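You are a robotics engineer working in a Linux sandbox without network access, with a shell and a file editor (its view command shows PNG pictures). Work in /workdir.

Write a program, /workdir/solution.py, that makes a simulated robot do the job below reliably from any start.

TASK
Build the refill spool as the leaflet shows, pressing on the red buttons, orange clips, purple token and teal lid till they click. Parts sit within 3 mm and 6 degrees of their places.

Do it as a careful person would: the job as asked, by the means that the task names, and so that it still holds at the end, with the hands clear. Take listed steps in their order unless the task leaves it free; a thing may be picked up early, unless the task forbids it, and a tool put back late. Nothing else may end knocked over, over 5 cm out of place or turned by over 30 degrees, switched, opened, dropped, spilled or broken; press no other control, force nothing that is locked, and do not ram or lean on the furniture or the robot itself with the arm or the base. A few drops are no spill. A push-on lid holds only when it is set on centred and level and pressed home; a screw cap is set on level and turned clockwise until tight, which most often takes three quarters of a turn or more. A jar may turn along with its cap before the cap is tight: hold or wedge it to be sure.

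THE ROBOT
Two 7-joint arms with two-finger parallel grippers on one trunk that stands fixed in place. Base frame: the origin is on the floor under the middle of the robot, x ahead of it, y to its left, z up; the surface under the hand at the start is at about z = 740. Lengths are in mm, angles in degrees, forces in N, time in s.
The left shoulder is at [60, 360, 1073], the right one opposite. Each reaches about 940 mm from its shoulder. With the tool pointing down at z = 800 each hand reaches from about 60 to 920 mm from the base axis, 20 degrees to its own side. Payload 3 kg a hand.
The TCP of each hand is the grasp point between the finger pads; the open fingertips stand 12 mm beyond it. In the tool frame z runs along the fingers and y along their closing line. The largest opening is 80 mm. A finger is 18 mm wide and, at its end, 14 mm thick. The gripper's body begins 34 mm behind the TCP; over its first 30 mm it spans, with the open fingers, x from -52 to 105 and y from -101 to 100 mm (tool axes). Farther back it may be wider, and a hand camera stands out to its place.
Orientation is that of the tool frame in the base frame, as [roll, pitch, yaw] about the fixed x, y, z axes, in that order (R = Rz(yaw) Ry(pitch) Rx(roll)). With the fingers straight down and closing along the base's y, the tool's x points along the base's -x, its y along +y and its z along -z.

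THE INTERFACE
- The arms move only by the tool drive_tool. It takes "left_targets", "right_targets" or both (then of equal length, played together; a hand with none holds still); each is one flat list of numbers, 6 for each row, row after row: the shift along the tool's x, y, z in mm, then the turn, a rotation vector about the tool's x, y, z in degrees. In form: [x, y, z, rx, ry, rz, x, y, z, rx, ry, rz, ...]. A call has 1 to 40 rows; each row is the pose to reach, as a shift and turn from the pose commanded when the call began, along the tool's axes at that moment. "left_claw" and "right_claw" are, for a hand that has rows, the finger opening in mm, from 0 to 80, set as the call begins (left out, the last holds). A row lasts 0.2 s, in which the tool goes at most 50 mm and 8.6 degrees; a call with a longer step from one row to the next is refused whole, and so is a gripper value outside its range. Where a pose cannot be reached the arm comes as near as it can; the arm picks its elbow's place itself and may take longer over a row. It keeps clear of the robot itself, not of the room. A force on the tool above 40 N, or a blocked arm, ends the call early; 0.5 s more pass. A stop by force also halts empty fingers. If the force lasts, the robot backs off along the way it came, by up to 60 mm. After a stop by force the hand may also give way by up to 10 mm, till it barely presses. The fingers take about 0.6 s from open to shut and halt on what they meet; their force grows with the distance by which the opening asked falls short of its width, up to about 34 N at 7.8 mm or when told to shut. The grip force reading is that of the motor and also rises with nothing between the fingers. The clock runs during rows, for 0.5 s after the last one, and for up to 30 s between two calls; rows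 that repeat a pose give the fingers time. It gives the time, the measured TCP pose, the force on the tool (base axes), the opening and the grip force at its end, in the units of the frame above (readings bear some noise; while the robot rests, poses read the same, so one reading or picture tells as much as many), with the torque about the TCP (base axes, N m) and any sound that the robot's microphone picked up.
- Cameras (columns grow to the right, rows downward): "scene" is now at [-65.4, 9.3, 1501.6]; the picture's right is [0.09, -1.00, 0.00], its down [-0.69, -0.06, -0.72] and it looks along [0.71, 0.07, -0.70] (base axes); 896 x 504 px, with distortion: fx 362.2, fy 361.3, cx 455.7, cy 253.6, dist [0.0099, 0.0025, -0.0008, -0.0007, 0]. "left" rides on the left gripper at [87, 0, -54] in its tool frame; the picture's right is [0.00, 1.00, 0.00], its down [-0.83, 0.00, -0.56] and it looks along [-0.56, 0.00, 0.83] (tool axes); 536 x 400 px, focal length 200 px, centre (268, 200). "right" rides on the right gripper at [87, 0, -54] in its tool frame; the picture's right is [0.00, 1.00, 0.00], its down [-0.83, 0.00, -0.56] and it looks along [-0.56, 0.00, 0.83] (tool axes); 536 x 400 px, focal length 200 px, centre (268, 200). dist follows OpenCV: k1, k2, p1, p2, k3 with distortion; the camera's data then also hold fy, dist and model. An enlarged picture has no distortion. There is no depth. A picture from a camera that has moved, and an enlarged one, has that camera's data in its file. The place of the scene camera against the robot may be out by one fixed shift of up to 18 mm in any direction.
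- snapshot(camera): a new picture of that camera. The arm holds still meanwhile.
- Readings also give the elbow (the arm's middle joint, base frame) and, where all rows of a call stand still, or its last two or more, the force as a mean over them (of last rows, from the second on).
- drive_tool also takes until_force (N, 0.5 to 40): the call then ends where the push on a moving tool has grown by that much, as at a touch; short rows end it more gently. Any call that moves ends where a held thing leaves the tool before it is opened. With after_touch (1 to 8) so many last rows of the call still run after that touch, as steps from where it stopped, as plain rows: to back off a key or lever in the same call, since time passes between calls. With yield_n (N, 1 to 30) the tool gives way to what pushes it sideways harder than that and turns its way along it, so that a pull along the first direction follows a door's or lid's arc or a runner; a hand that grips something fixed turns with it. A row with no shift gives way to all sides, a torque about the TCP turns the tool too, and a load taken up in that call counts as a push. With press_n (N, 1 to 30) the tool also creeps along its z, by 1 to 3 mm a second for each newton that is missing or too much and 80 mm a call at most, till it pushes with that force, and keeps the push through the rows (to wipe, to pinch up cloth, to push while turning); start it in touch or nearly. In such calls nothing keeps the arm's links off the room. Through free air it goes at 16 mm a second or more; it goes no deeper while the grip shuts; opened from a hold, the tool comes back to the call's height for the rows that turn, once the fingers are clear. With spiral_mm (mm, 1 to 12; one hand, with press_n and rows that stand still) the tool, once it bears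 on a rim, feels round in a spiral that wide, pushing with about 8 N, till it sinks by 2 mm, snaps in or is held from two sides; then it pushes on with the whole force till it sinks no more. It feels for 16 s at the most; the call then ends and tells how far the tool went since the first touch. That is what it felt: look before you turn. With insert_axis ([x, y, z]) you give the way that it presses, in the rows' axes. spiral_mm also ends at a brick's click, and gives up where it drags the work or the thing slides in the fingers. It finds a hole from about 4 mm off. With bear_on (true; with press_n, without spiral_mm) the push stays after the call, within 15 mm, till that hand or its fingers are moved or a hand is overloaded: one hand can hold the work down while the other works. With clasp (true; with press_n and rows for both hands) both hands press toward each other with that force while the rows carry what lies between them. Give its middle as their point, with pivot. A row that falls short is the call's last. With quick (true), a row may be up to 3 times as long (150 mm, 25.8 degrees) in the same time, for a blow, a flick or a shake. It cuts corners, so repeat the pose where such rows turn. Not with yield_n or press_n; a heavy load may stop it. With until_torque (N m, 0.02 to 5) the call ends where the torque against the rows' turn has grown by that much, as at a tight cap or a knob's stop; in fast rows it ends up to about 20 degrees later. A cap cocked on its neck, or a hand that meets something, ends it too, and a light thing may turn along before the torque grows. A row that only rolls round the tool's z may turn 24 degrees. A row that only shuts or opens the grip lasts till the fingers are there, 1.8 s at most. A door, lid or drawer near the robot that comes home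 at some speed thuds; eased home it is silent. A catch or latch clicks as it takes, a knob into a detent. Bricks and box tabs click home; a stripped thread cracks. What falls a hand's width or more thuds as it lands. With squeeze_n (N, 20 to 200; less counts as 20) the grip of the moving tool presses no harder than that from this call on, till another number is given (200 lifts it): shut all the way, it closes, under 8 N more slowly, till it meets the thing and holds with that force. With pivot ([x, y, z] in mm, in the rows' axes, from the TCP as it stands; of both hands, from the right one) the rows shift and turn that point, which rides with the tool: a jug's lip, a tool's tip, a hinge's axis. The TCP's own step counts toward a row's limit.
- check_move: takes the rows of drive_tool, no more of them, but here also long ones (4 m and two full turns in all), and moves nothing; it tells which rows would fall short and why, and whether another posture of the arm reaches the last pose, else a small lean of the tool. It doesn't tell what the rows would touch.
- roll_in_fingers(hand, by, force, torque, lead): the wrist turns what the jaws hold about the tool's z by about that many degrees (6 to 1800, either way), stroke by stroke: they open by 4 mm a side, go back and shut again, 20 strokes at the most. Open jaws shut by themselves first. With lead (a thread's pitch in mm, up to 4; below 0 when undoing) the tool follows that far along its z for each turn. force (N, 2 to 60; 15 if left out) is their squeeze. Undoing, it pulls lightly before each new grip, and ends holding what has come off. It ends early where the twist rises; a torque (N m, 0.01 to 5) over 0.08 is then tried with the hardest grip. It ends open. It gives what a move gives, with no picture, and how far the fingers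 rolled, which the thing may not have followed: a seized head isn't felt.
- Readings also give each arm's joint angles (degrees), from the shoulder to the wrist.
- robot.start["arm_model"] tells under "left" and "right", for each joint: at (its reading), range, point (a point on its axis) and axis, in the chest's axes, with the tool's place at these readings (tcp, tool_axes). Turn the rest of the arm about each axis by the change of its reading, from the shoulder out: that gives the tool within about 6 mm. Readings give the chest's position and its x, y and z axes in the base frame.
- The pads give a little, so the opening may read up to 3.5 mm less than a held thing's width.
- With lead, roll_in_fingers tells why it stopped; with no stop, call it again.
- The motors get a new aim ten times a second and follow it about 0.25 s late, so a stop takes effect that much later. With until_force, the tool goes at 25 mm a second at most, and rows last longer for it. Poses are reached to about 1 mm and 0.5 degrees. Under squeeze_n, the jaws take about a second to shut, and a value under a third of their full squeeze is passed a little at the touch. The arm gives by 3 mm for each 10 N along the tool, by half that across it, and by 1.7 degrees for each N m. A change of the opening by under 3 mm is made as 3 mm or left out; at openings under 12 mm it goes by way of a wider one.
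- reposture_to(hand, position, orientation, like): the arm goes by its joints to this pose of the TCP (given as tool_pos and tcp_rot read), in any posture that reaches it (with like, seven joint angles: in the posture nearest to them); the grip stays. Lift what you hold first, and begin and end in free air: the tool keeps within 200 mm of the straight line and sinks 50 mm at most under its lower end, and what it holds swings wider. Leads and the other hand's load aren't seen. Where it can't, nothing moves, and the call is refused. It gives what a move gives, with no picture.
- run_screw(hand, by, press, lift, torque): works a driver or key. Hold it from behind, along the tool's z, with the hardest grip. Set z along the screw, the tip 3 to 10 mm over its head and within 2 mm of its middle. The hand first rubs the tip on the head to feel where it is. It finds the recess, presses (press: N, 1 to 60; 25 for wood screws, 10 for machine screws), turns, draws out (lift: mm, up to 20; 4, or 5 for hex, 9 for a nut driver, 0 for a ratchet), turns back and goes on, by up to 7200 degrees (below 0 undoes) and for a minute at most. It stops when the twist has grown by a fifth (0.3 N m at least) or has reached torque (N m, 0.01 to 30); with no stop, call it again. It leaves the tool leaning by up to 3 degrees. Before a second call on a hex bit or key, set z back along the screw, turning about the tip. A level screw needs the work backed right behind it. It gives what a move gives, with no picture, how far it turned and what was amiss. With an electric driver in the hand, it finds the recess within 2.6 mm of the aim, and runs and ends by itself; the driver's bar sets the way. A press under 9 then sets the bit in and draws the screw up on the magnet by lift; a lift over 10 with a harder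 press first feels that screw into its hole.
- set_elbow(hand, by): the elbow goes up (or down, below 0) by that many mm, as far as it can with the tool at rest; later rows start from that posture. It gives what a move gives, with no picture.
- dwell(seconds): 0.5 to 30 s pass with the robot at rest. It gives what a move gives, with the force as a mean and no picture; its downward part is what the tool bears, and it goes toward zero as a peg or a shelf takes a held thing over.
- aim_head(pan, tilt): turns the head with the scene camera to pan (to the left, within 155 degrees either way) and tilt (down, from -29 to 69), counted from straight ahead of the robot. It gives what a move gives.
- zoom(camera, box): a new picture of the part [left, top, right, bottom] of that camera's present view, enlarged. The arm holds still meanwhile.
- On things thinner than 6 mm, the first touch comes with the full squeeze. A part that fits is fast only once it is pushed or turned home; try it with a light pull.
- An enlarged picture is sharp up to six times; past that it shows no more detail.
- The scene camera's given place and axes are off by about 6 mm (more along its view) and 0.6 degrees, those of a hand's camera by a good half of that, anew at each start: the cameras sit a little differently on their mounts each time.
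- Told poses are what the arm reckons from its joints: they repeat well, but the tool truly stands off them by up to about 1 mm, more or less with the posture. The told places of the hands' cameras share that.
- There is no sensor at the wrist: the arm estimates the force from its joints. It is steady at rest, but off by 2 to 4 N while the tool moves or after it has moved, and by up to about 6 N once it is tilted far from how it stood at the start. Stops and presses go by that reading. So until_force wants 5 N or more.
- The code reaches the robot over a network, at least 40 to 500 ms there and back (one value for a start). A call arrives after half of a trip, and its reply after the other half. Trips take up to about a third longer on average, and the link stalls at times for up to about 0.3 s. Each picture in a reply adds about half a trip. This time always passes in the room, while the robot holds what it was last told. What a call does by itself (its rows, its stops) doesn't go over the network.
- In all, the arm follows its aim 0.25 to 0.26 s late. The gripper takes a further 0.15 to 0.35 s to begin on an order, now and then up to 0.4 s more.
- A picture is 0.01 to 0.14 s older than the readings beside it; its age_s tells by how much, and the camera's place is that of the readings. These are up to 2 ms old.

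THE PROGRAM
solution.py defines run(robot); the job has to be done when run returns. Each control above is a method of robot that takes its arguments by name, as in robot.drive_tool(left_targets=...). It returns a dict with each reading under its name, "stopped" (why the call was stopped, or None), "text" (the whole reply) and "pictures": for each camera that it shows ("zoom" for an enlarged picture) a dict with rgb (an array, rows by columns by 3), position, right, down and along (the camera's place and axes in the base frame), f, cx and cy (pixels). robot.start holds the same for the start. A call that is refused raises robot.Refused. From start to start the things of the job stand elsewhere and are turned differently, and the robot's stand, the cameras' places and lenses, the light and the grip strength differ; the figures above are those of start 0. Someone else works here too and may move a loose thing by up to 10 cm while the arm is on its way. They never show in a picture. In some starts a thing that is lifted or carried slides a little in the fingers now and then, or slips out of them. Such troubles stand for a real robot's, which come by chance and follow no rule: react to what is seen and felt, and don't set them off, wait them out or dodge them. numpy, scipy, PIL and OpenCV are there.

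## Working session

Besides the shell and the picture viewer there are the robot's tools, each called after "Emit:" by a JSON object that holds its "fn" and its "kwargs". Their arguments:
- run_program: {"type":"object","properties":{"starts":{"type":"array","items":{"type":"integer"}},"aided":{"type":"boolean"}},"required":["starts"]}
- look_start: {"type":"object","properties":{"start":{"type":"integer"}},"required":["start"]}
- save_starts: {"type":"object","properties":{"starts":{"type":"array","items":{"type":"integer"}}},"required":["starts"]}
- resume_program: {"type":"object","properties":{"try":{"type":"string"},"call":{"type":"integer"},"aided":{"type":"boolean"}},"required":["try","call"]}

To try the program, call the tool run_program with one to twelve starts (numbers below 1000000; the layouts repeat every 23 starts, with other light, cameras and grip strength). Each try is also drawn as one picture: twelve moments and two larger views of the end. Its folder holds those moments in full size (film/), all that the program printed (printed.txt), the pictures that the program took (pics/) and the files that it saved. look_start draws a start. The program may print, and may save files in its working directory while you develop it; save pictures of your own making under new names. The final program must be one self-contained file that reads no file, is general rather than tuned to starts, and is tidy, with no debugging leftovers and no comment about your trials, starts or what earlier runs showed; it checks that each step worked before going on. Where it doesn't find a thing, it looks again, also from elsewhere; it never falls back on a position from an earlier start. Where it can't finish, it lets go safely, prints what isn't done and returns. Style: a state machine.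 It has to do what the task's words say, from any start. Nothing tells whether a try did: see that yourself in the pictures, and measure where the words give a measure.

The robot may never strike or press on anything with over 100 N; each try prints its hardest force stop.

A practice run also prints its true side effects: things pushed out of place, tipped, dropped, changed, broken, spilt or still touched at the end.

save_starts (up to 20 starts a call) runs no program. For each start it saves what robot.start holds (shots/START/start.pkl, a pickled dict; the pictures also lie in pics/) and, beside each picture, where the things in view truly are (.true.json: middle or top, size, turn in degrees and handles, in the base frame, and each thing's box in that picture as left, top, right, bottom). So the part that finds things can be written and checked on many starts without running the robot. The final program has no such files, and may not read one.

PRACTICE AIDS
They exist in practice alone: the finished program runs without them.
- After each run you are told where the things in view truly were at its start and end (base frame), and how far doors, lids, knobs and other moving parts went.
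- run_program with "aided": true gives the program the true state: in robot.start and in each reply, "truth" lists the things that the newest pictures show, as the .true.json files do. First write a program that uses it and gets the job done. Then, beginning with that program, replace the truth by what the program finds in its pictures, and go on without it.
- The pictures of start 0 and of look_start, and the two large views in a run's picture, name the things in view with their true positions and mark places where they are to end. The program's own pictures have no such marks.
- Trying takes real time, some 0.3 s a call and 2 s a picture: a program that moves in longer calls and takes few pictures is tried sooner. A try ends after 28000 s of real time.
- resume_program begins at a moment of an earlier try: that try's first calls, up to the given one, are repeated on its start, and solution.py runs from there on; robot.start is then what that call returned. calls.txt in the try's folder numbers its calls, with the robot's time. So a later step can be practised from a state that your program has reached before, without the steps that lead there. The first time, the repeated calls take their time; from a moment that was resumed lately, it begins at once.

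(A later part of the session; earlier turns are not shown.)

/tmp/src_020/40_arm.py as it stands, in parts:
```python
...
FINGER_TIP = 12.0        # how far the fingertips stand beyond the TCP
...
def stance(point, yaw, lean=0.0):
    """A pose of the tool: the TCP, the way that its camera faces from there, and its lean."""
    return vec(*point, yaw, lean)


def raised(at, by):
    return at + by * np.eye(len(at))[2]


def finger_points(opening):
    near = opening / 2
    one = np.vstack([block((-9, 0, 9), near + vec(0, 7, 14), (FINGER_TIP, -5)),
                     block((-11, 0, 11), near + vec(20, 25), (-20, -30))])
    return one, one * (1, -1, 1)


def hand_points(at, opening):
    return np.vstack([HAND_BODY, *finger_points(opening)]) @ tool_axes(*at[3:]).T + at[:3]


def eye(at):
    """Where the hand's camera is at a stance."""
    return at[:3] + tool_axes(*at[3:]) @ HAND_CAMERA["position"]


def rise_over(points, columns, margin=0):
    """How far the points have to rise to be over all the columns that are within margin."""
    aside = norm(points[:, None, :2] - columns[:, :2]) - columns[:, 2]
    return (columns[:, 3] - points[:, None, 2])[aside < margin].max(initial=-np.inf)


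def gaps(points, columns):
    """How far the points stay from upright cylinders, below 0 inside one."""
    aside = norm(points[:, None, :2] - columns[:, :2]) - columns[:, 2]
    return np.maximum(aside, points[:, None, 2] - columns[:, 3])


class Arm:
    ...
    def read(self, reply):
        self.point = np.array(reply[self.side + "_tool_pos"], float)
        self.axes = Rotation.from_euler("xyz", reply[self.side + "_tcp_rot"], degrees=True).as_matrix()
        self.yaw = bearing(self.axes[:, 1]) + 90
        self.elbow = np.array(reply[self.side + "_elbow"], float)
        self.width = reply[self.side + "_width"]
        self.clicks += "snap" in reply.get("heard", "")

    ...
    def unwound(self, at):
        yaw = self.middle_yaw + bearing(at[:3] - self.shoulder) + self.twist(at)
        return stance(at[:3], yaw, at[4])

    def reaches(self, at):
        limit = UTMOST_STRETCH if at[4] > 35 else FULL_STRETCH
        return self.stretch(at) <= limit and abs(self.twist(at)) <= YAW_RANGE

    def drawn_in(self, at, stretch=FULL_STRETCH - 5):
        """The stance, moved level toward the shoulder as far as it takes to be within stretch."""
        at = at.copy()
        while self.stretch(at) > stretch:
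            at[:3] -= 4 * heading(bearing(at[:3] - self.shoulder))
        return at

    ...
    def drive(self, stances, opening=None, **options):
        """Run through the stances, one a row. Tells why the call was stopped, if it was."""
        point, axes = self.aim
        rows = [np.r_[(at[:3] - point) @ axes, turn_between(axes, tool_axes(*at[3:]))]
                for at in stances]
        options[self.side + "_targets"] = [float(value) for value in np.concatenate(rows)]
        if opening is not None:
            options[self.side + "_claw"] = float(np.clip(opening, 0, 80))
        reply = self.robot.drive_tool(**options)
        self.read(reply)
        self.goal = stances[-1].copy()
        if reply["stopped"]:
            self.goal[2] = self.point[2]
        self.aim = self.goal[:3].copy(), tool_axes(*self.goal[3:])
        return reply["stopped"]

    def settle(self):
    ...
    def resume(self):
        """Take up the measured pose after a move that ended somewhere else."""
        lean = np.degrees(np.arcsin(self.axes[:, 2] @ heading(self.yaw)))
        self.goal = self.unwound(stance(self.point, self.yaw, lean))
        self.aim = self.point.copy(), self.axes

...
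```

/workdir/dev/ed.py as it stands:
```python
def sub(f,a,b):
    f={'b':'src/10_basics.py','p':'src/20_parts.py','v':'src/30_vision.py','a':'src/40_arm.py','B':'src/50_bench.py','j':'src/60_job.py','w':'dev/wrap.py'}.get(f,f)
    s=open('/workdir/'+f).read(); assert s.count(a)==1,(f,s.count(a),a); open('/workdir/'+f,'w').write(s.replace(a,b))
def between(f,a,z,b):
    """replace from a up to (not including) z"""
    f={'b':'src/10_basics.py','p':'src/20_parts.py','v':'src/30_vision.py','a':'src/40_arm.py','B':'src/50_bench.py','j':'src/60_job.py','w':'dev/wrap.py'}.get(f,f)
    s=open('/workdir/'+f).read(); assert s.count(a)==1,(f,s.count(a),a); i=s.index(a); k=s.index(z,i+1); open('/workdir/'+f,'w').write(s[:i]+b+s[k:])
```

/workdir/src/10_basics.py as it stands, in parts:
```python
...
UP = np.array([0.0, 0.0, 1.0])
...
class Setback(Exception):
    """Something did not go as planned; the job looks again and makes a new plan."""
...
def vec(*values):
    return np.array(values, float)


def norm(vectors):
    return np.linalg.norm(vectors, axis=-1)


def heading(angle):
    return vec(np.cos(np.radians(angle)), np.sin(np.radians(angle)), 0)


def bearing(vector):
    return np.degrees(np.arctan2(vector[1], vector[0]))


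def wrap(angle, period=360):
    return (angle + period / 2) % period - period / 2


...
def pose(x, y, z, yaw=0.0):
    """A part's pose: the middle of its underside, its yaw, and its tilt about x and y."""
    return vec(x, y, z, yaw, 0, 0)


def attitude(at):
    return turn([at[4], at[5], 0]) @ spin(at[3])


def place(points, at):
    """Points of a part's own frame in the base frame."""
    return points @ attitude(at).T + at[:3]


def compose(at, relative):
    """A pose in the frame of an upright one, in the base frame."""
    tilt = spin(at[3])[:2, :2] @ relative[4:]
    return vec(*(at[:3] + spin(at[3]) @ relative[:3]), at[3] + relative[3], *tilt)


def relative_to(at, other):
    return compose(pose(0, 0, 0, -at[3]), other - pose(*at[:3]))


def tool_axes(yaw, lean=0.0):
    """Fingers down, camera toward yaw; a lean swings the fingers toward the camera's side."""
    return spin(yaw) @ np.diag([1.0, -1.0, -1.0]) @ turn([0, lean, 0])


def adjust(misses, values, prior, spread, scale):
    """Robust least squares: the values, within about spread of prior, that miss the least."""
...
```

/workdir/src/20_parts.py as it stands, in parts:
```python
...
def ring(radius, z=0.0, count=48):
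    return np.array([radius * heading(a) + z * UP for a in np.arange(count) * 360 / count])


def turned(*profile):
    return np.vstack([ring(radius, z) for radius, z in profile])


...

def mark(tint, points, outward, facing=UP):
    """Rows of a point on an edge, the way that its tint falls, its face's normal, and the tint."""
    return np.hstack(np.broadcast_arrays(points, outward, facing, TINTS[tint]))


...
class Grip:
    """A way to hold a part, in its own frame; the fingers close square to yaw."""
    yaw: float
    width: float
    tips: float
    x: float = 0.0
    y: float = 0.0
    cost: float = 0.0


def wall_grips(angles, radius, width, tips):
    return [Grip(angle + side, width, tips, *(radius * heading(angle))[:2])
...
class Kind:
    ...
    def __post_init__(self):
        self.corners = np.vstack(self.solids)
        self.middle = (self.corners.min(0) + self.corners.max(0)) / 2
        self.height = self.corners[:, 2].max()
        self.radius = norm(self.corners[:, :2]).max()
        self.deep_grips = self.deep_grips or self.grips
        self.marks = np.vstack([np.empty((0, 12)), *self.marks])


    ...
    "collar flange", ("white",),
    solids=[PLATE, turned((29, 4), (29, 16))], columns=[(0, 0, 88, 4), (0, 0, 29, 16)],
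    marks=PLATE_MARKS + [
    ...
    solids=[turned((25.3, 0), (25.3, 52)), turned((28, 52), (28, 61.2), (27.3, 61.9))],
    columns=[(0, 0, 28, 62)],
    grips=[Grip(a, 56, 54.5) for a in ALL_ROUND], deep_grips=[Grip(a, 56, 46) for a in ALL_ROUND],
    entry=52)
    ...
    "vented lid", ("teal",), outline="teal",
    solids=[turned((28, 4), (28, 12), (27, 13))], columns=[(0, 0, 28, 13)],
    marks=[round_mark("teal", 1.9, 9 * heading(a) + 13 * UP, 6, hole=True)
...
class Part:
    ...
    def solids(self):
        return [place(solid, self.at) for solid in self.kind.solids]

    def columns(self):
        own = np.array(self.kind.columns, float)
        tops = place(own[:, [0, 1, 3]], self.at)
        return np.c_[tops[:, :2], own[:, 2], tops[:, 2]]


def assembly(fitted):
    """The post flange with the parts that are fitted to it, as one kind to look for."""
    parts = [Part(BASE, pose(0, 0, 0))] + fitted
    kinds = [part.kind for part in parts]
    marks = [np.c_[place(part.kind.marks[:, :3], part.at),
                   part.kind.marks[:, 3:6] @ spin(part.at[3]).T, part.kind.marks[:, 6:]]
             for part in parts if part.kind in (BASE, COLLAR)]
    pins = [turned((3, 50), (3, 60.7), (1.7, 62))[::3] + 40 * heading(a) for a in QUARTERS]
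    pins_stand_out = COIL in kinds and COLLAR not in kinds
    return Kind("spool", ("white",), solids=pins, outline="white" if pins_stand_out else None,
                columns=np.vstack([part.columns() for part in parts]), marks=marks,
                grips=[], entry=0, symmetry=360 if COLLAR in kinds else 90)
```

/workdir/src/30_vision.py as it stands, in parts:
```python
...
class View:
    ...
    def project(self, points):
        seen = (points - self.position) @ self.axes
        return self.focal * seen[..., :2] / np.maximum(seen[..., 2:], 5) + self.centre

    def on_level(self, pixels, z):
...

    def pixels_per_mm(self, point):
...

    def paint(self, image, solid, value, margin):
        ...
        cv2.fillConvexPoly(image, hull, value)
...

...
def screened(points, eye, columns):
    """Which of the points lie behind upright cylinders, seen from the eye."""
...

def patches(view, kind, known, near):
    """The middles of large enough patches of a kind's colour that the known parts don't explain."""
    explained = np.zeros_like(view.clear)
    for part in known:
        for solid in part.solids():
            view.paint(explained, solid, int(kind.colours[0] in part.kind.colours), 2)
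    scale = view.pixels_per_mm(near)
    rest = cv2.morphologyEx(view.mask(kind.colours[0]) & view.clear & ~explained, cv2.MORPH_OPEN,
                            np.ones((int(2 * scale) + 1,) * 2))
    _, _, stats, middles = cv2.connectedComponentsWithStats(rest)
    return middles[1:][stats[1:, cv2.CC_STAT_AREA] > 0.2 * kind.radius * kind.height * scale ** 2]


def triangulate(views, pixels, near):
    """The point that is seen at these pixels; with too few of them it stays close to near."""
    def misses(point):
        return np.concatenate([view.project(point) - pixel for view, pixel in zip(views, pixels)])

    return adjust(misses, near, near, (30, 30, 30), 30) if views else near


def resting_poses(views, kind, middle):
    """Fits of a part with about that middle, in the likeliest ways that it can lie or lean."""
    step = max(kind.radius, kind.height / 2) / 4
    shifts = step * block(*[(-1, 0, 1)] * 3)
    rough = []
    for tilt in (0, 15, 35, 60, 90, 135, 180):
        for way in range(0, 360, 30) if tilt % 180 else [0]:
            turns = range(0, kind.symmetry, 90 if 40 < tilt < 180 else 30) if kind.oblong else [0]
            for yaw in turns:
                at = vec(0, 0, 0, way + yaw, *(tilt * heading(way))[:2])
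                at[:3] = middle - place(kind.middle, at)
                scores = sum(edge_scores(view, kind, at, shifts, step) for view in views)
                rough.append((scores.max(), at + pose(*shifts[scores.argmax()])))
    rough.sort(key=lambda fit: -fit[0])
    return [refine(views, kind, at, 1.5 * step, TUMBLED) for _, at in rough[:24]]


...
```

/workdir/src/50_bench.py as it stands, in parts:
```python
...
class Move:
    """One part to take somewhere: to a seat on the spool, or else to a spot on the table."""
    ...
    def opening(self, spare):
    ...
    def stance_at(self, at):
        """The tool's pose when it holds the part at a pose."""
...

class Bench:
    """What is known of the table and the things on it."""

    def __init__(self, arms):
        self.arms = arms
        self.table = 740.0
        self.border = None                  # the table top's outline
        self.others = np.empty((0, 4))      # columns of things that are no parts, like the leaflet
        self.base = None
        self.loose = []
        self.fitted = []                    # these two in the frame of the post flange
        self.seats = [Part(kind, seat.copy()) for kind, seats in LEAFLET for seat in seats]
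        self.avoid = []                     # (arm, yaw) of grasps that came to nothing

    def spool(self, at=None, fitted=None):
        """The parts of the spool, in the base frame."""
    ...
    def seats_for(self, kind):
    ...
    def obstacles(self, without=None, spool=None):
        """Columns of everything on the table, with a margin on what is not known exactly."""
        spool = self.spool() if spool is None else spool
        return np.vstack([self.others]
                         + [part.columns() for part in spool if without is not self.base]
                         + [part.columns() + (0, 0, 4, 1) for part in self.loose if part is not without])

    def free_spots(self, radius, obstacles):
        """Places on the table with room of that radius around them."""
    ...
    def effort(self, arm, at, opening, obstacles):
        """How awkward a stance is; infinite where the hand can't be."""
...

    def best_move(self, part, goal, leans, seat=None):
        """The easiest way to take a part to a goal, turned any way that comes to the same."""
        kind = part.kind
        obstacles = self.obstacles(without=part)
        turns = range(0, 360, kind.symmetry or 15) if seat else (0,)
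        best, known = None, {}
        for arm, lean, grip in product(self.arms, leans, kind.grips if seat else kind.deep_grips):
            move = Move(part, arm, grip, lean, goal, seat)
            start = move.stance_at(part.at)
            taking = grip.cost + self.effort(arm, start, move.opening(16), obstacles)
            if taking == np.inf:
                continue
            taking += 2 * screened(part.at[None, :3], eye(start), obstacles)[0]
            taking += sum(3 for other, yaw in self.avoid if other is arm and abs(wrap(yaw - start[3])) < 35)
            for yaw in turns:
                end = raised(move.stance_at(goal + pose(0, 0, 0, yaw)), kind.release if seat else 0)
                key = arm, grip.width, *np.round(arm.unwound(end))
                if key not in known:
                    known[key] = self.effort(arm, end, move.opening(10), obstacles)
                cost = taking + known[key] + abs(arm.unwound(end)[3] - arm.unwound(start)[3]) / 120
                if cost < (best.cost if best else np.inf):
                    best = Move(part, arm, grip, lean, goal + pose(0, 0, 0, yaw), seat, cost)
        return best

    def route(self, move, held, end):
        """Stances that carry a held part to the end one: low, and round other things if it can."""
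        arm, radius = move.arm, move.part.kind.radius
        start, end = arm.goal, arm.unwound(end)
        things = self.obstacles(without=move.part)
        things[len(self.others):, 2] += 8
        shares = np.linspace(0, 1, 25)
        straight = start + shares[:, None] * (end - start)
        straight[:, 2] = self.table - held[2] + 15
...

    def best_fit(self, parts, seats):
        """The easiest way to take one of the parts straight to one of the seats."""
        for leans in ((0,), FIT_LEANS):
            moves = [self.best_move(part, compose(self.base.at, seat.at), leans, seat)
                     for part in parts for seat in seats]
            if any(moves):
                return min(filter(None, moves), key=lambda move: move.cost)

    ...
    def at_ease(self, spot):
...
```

View /tmp/o.png

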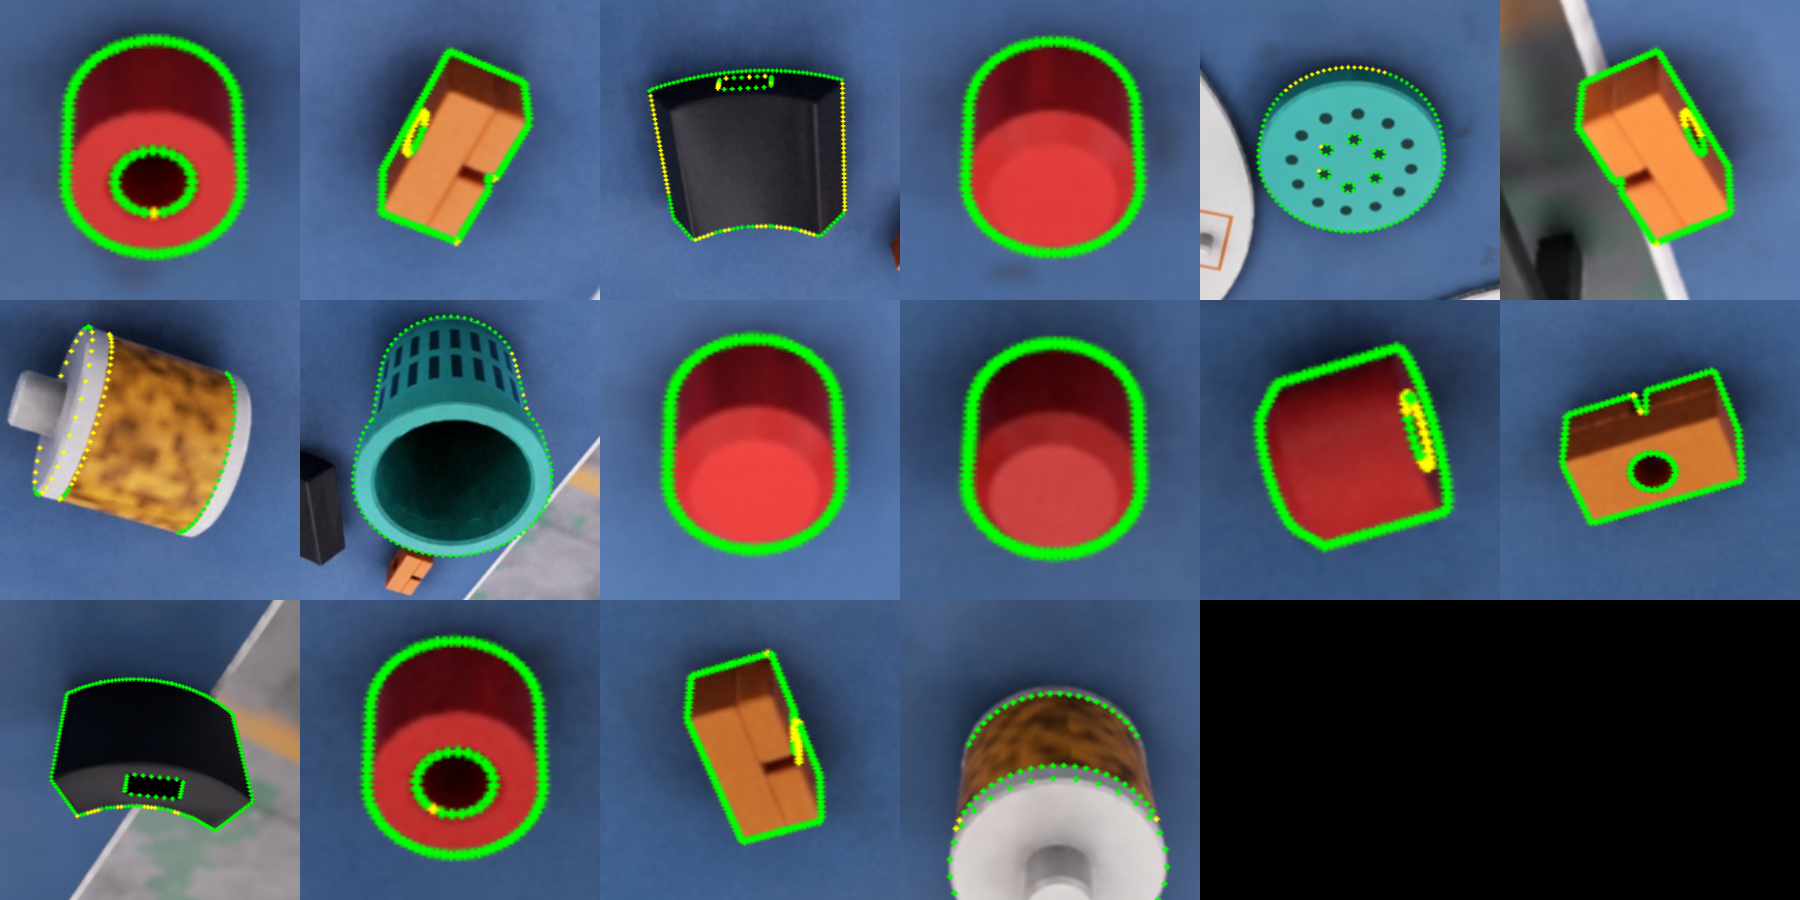

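```bash
cd /workdir; python3 - <<'E'
exec(open('dev/ed.py').read())
# ---------------- parts
sub('p',"def mark(tint, points","""def tube(inner, outer, top):
    return [(x, y, 0.55 * (outer - inner), top) for x, y, _ in ring((inner + outer) / 2, 0, 32)]


def mark(tint, points""")
sub('p',"columns=[(0, 0, 88, 4), (0, 0, 29, 16)]","columns=[(0, 0, 88, 4)] + tube(24, 29, 16)")
sub('p',"    columns=[(0, 0, 28, 62)],\n","    columns=tube(22.5, 28, 62),\n")
sub('p',"solids=[turned((28, 4), (28, 12), (27, 13))]","solids=[turned((21.5, 0), (21.5, 4)), turned((28, 4), (28, 12), (27, 13))]")
sub('p',"        self.deep_grips = self.deep_grips","        self.large = self.radius > 50\n        self.span = norm(self.corners - self.middle).max()\n        self.deep_grips = self.deep_grips")
between('p',"    def columns(self):","def assembly(",'''    def middle(self):
        return place(self.kind.middle, self.at)

    def tilt(self):
        return abs(wrap(norm(self.at[4:])))

    def columns(self):
        if self.tilt() > 5:
            corners, middle = place(self.kind.corners, self.at), self.middle()[:2]
            return np.array([(*middle, norm(corners[:, :2] - middle).max(), corners[:, 2].max())])
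        own = np.array(self.kind.columns, float)
        tops = place(own[:, [0, 1, 3]], self.at)
        return np.c_[tops[:, :2], own[:, 2], tops[:, 2]]

    def level_grips(self):
        """The grips that close along a level line, however the part lies or leans."""
        kind, axes = self.kind, attitude(self.at)
        lines = [(heading(grip.yaw + 90), grip.width,
                  vec(grip.x, grip.y, grip.tips + 6) if kind.large else kind.middle)
                 for grip in kind.deep_grips]
        if not kind.large:
            lines += [(line, np.ptp(kind.corners @ line), kind.middle)
                      for line in (UP, -UP, heading(90), heading(-90))]
        bottom = place(kind.corners, self.at)[:, 2].min()
        for line, width, point in lines:
            slope = abs((axes @ line)[2])
            sink = min(6, place(point, self.at)[2] - bottom - 2)
            x, y, tips = point - sink * axes[2]
            if slope < 0.45:
                yield Grip(bearing(axes @ line) - 90 - self.at[3], width, tips, x, y, 150 * slope ** 2)


''')
# ---------------- vision
between('v','def patches(','def triangulate(','''def unexplained(view, kind, known, near):
    """The mask of a kind's colour, less what the known parts account for."""
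    explained = np.zeros_like(view.clear)
    for part in known:
        for solid in part.solids():
            view.paint(explained, solid, int(part.kind.colours[0] == kind.colours[0]), 2)
    speck = np.ones((int(2 * view.pixels_per_mm(near)) + 1,) * 2)
    return cv2.morphologyEx(view.mask(kind.colours[0]) & view.clear & ~explained, cv2.MORPH_OPEN, speck)


def patch_middle(view, mask, kind, near):
    """The middle of the patch of a mask that could be a part at about that point, if there is one."""
    pixels, middle, scale = np.argwhere(mask)[:, ::-1], view.project(near), view.pixels_per_mm(near)
    for _ in range(4):
        patch = pixels[norm(pixels - middle) < (kind.span + 8) * scale]
        if len(patch) < 0.2 * kind.radius * kind.height * scale ** 2:
            return None
        middle = patch.mean(0)
    return middle


''')
between('v','def triangulate(','def resting_poses(','''def triangulate(views, pixels, near):
    """The point that is seen at these pixels; with too few of them it stays close to near."""
    def misses(point):
        return np.concatenate([view.project(point) - pixel
                               for view, pixel in zip(views, pixels) if pixel is not None])

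    return adjust(misses, near, near, (30, 30, 30), 30)


''')
# ---------------- arm
sub('a',"def finger_points(",'''def looking_at(point, yaw, height):
    """The stance that looks down on a point from the side toward yaw."""
    return stance(point + height * UP + (0.68 * (height + 54) - 87) * heading(yaw), yaw)


def finger_points(''')
sub('a',"        lean = np.degrees(np.arcsin(self.axes[:, 2] @ heading(self.yaw)))\n","        lean = bearing((-self.axes[2, 2], self.axes[:, 2] @ heading(self.yaw)))\n")
sub('a','''        return reply["stopped"]
''','''        if "left the tool" in (reply["stopped"] or ""):
            raise Setback(f"a part has slipped out of the {self.side} hand")
        return reply["stopped"]
''')
# ---------------- bench
sub('B',"    cost: float = 0\n\n    def opening","    cost: float = 0\n    pitch: float = 0          # how much further the hand leans at the goal, to stand the part up\n\n    def opening")
sub('B','''

class Bench:''','''
    def load(self, held):
        """The corners of the part in the frame of the tool, from its pose in the hand."""
        return place(self.part.kind.corners, held) @ tool_axes(0, self.lean)

    def landing(self, held):
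        """The stance that rests the part at the goal, and how far it has to sink by itself there."""
        at = stance((0, 0, 0), self.goal[3] - held[3], self.lean + self.pitch)
        load = self.load(held) @ tool_axes(*at[3:]).T
        bottom = load[:, 2].min()
        short = max(0, bottom + 1.5 - hand_points(at, self.grip.width)[:, 2].min())
        middle = (load.min(0) + load.max(0)) / 2
        return at + stance(self.goal[:3] - (*middle[:2], bottom - short), 0), short


class Bench:''')
sub('B',"        self.loose = []\n","        self.loose = []                     # parts that stand upright on the table\n        self.strays = []                    # parts that are on their way, lost or toppled\n")
sub('B',"for part in self.loose if part is not without])","for part in self.loose + self.strays\n                            if part is not without])")
sub('B',"            taking += sum(3 for other, yaw in self.avoid if other is arm and abs(wrap(yaw - start[3])) < 35)\n","            taking += self.misgiving(arm, start)\n")
sub('B','    def best_move(self','''    def misgiving(self, arm, at):
        return sum(3 for other, yaw in self.avoid if other is arm and abs(wrap(yaw - at[3])) < 35)

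    def handiest(self, points, yaws, obstacles):
        """The arm and the stance that put shut fingertips on one of the points most easily."""
        options = [(arm, stance(point + FINGER_TIP * UP, yaw))
                   for arm, point, yaw in product(self.arms, points, yaws)]
        return min(options, key=lambda option: self.effort(*option, 0, obstacles)
                   + norm((option[1] - self.base.at[:5])[:2]) / 100)

    def vantages(self, point, height, obstacles):
        """An arm and up to three stances of it that look at a point from different sides."""
        arm = min(self.arms, key=lambda arm: norm(point - arm.shoulder))
        options, chosen = [], []
        for yaw in range(0, 360, 30):
            wanted = looking_at(point, yaw, height)
            at = arm.drawn_in(wanted)
            options.append((self.effort(arm, at, 80, obstacles) + norm(at - wanted) / 5
                            + 10 * screened(point[None], eye(at), obstacles)[0], at))
        for cost, at in sorted(options, key=lambda option: option[0]):
            if cost < np.inf and all(abs(wrap(at[3] - other[3])) > 70 for other in chosen):
                chosen.append(at)
        return arm, sorted(chosen[:3], key=arm.twist)

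    def leads(self, view, stray):
        """Points at which the view shows the colour of a stray part, the nearest to it first."""
        kind, near = stray.kind, stray.middle()
        mask = unexplained(view, kind, self.spool() + self.loose, near)
        columns = np.vstack([self.top()] + [part.columns() for part in self.spool()])
        points = []
        for pixel in cv2.connectedComponentsWithStats(mask)[3][1:]:
            ray = np.vstack([view.on_level(pixel[None], self.table + z) for z in range(150, -1, -2)])
            point = ray[(gaps(ray, columns).min(1) < min(kind.radius, kind.height / 2)).argmax()]
            if (cv2.pointPolygonTest(self.border, tuple(point[:2]), True) > -5
                    and all(norm(point - other) > kind.span for other in points)
                    and patch_middle(view, mask, kind, point) is not None):
                points.append(point)
        return sorted(points, key=lambda point: norm((point - near)[:2]))[:3]

    def top(self):
        """The table as a column."""
        return np.array([(0, 0, 1e4, self.table)])

    def seat_of(self, part, proud):
        """The open seat that a part sits in, standing no more than so proud of it, if any."""
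        kind = part.kind
        for seat in self.seats_for(kind):
            off = relative_to(compose(self.base.at, seat.at), part.at)
            askew = abs(wrap(off[3], kind.symmetry)) if kind.oblong or kind.large else 0
            if norm(off[:2]) < 3 and -3 < off[2] < proud and max(askew, part.tilt()) < 5.5:
                return seat

    def best_move(self''')
between('B','    def route(self','    def best_fit(self','''    def best_rescue(self, part):
        """A move that takes a stray part to a free spot, and stands it up as far as one grasp can."""
        kind = part.kind
        obstacles = self.obstacles(without=part)
        spots = [spot for spot in self.free_spots(kind.span + 25, obstacles) if self.at_ease(spot)]
        spots.sort(key=lambda spot: norm(spot - part.middle()) - min(gaps(spot[None], obstacles).min(), 130))
        obstacles = np.vstack([obstacles, self.top()])
        options = []
        for arm, grip, lean in product(self.arms, part.level_grips(), range(-40, 56, 5)):
            move = Move(part, arm, grip, lean, part.at)
            start = move.stance_at(part.at)
            held = relative_to(pose(*start[:4]), part.at)
            axis = attitude(held)[:, 2] @ tool_axes(0, lean)
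            if axis[2] > -0.99 if kind.large else move.load(held)[:, 2].min() < -31:
                continue
            taking = grip.cost + self.effort(arm, start, move.opening(16), obstacles) + self.misgiving(arm, start)
            for end_lean in range(-40, 66, 5) if taking < np.inf else ():
                move = Move(part, arm, grip, lean, part.at, pitch=end_lean - lean)
                tilt = np.degrees(np.arccos(np.clip(tool_axes(0, end_lean)[2] @ axis, -1, 1)))
                short = move.landing(held)[1]
                if short < 3:
                    options.append((taking + tilt + abs(end_lean) / 3 + short, move, held))
        for _, move, held in sorted(options, key=lambda option: option[0])[:40]:
            ends = []
            for spot, yaw in product(spots[:60:5], range(0, 360, 30)):
                move.goal = pose(*spot, yaw)
                ends.append((self.effort(move.arm, move.landing(held)[0], move.opening(16), obstacles), move.goal))
            effort, move.goal = min(ends, key=lambda end: end[0], default=(np.inf, None))
            if effort < np.inf:
                return move

    def route(self, move, held, end):
        """Stances that carry a held part to the end one: low, and round other things if it can."""
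        arm, corners = move.arm, move.load(held)
        start, end = arm.goal, arm.unwound(end)
        things = self.obstacles(without=move.part)
        things[len(self.others):, 2] += 8
        shares = np.linspace(0, 1, 25)
        straight = start + shares[:, None] * (end - start)
        aside = stance(heading(bearing(end - start) + 90), 0)
        options = []
        for bow, skew in product((0, 40, -40, 80, -80, 120, -120), (0, 30, -30)):
            way = straight + np.outer(bow * np.sin(np.pi * shares) + skew * np.sin(2 * np.pi * shares), aside)
            risks = []
            for at in way:
                load = corners @ tool_axes(*at[3:]).T
                at[2] = self.table + 15 - load[:, 2].min()
                middle = (load.min(0) + load.max(0))[:2] / 2
                foot = vec(*at[:2] + middle, self.table + 15)
                near = things[norm(things[:, :2] - at[:2]) - things[:, 2] < 150]
                over = rise_over(foot[None], things, norm(load[:, :2] - middle).max()) + 15
                hand = rise_over(hand_points(at, move.grip.width), np.vstack([near, self.top()])) + 10
                brink = (cv2.pointPolygonTest(self.border, tuple(foot[:2]), True) < 45
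                         or norm((foot - self.base.at[:3])[:2]) < 36)
                out_of_reach = not arm.reaches(raised(at, 40))
                at[2] += np.clip(max(over, hand), 0, 140)
                risks.append(1 + max(over, hand, 0) / 40 + 4 * (over > 0) + 15 * brink + 100 * out_of_reach)
            run = np.r_[0, np.cumsum(norm(np.diff(way[:, :2], axis=0)) + 0.1)]
            options.append((np.gradient(run) @ risks, way, run))
        _, way, run = min(options, key=lambda option: option[0])
        way[[0, -1], 2] = np.maximum(way[[0, -1], 2], (start[2], end[2]))
        way[:, 2] = (way[:, 2] - np.maximum(abs(run - run[:, None]) - 20, 0)).max(1)
        return way

''')
E
python3 - <<'E'
import pickle
d=pickle.load(open('/workdir/shots/0/start.pkl','rb'))
m=d['arm_model']['left']
print({k:v for k,v in m.items() if k!='joints'} if isinstance(m,dict) else type(m))
print([j['range'] for j in m['joints']] if 'joints' in m else m)
E
```

```text
{'at': [12.94, -8.28, 5.82, 139.38, 1.1, 48.87, 17.93], 'range': [[-164.0, 164.0], [-99.0, 99.0], [-164.0, 164.0], [6.0, 174.0], [-164.0, 164.0], [-33.0, 179.0], [-209.0, 119.0]], 'point': [[60.0, 360.0, 0.0], [60.0, 360.0, 0.0], [15.6, 370.2, 312.7], [92.9, 343.9, 324.5], [419.1, 236.4, 134.0], [419.1, 236.4, 134.0], [502.8, 209.3, 27.0]], 'axis': [[0.0, 0.0, -1.0], [0.2239, 0.9746, 0.0], [0.1404, -0.0323, -0.9896], [0.3205, 0.9471, 0.0146], [-0.7164, 0.2323, 0.6579], [0.3085, 0.9512, 0.0001], [0.0001, -0.0001, 1.0]], 'slides': [False, False, False, False, False, False, False], 'tcp': [502.8, 209.3, -73.0], 'tool_axes': [[-1.0, 0.0006, 0.0001], [0.0006, 1.0, 0.0001], [-0.0001, 0.0001, -1.0]]}
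{'at': [12.94, -8.28, 5.82, 139.38, 1.1, 48.87, 17.93], 'range': [[-164.0, 164.0], [-99.0, 99.0], [-164.0, 164.0], [6.0, 174.0], [-164.0, 164.0], [-33.0, 179.0], [-209.0, 119.0]], 'point': [[60.0, 360.0, 0.0], [60.0, 360.0, 0.0], [15.6, 370.2, 312.7], [92.9, 343.9, 324.5], [419.1, 236.4, 134.0], [419.1, 236.4, 134.0], [502.8, 209.3, 27.0]], 'axis': [[0.0, 0.0, -1.0], [0.2239, 0.9746, 0.0], [0.1404, -0.0323, -0.9896], [0.3205, 0.9471, 0.0146], [-0.7164, 0.2323, 0.6579], [0.3085, 0.9512, 0.0001], [0.0001, -0.0001, 1.0]], 'slides': [False, False, False, False, False, False, False], 'tcp': [502.8, 209.3, -73.0], 'tool_axes': [[-1.0, 0.0006, 0.0001], [0.0006, 1.0, 0.0001], [-0.0001, 0.0001, -1.0]]}
```

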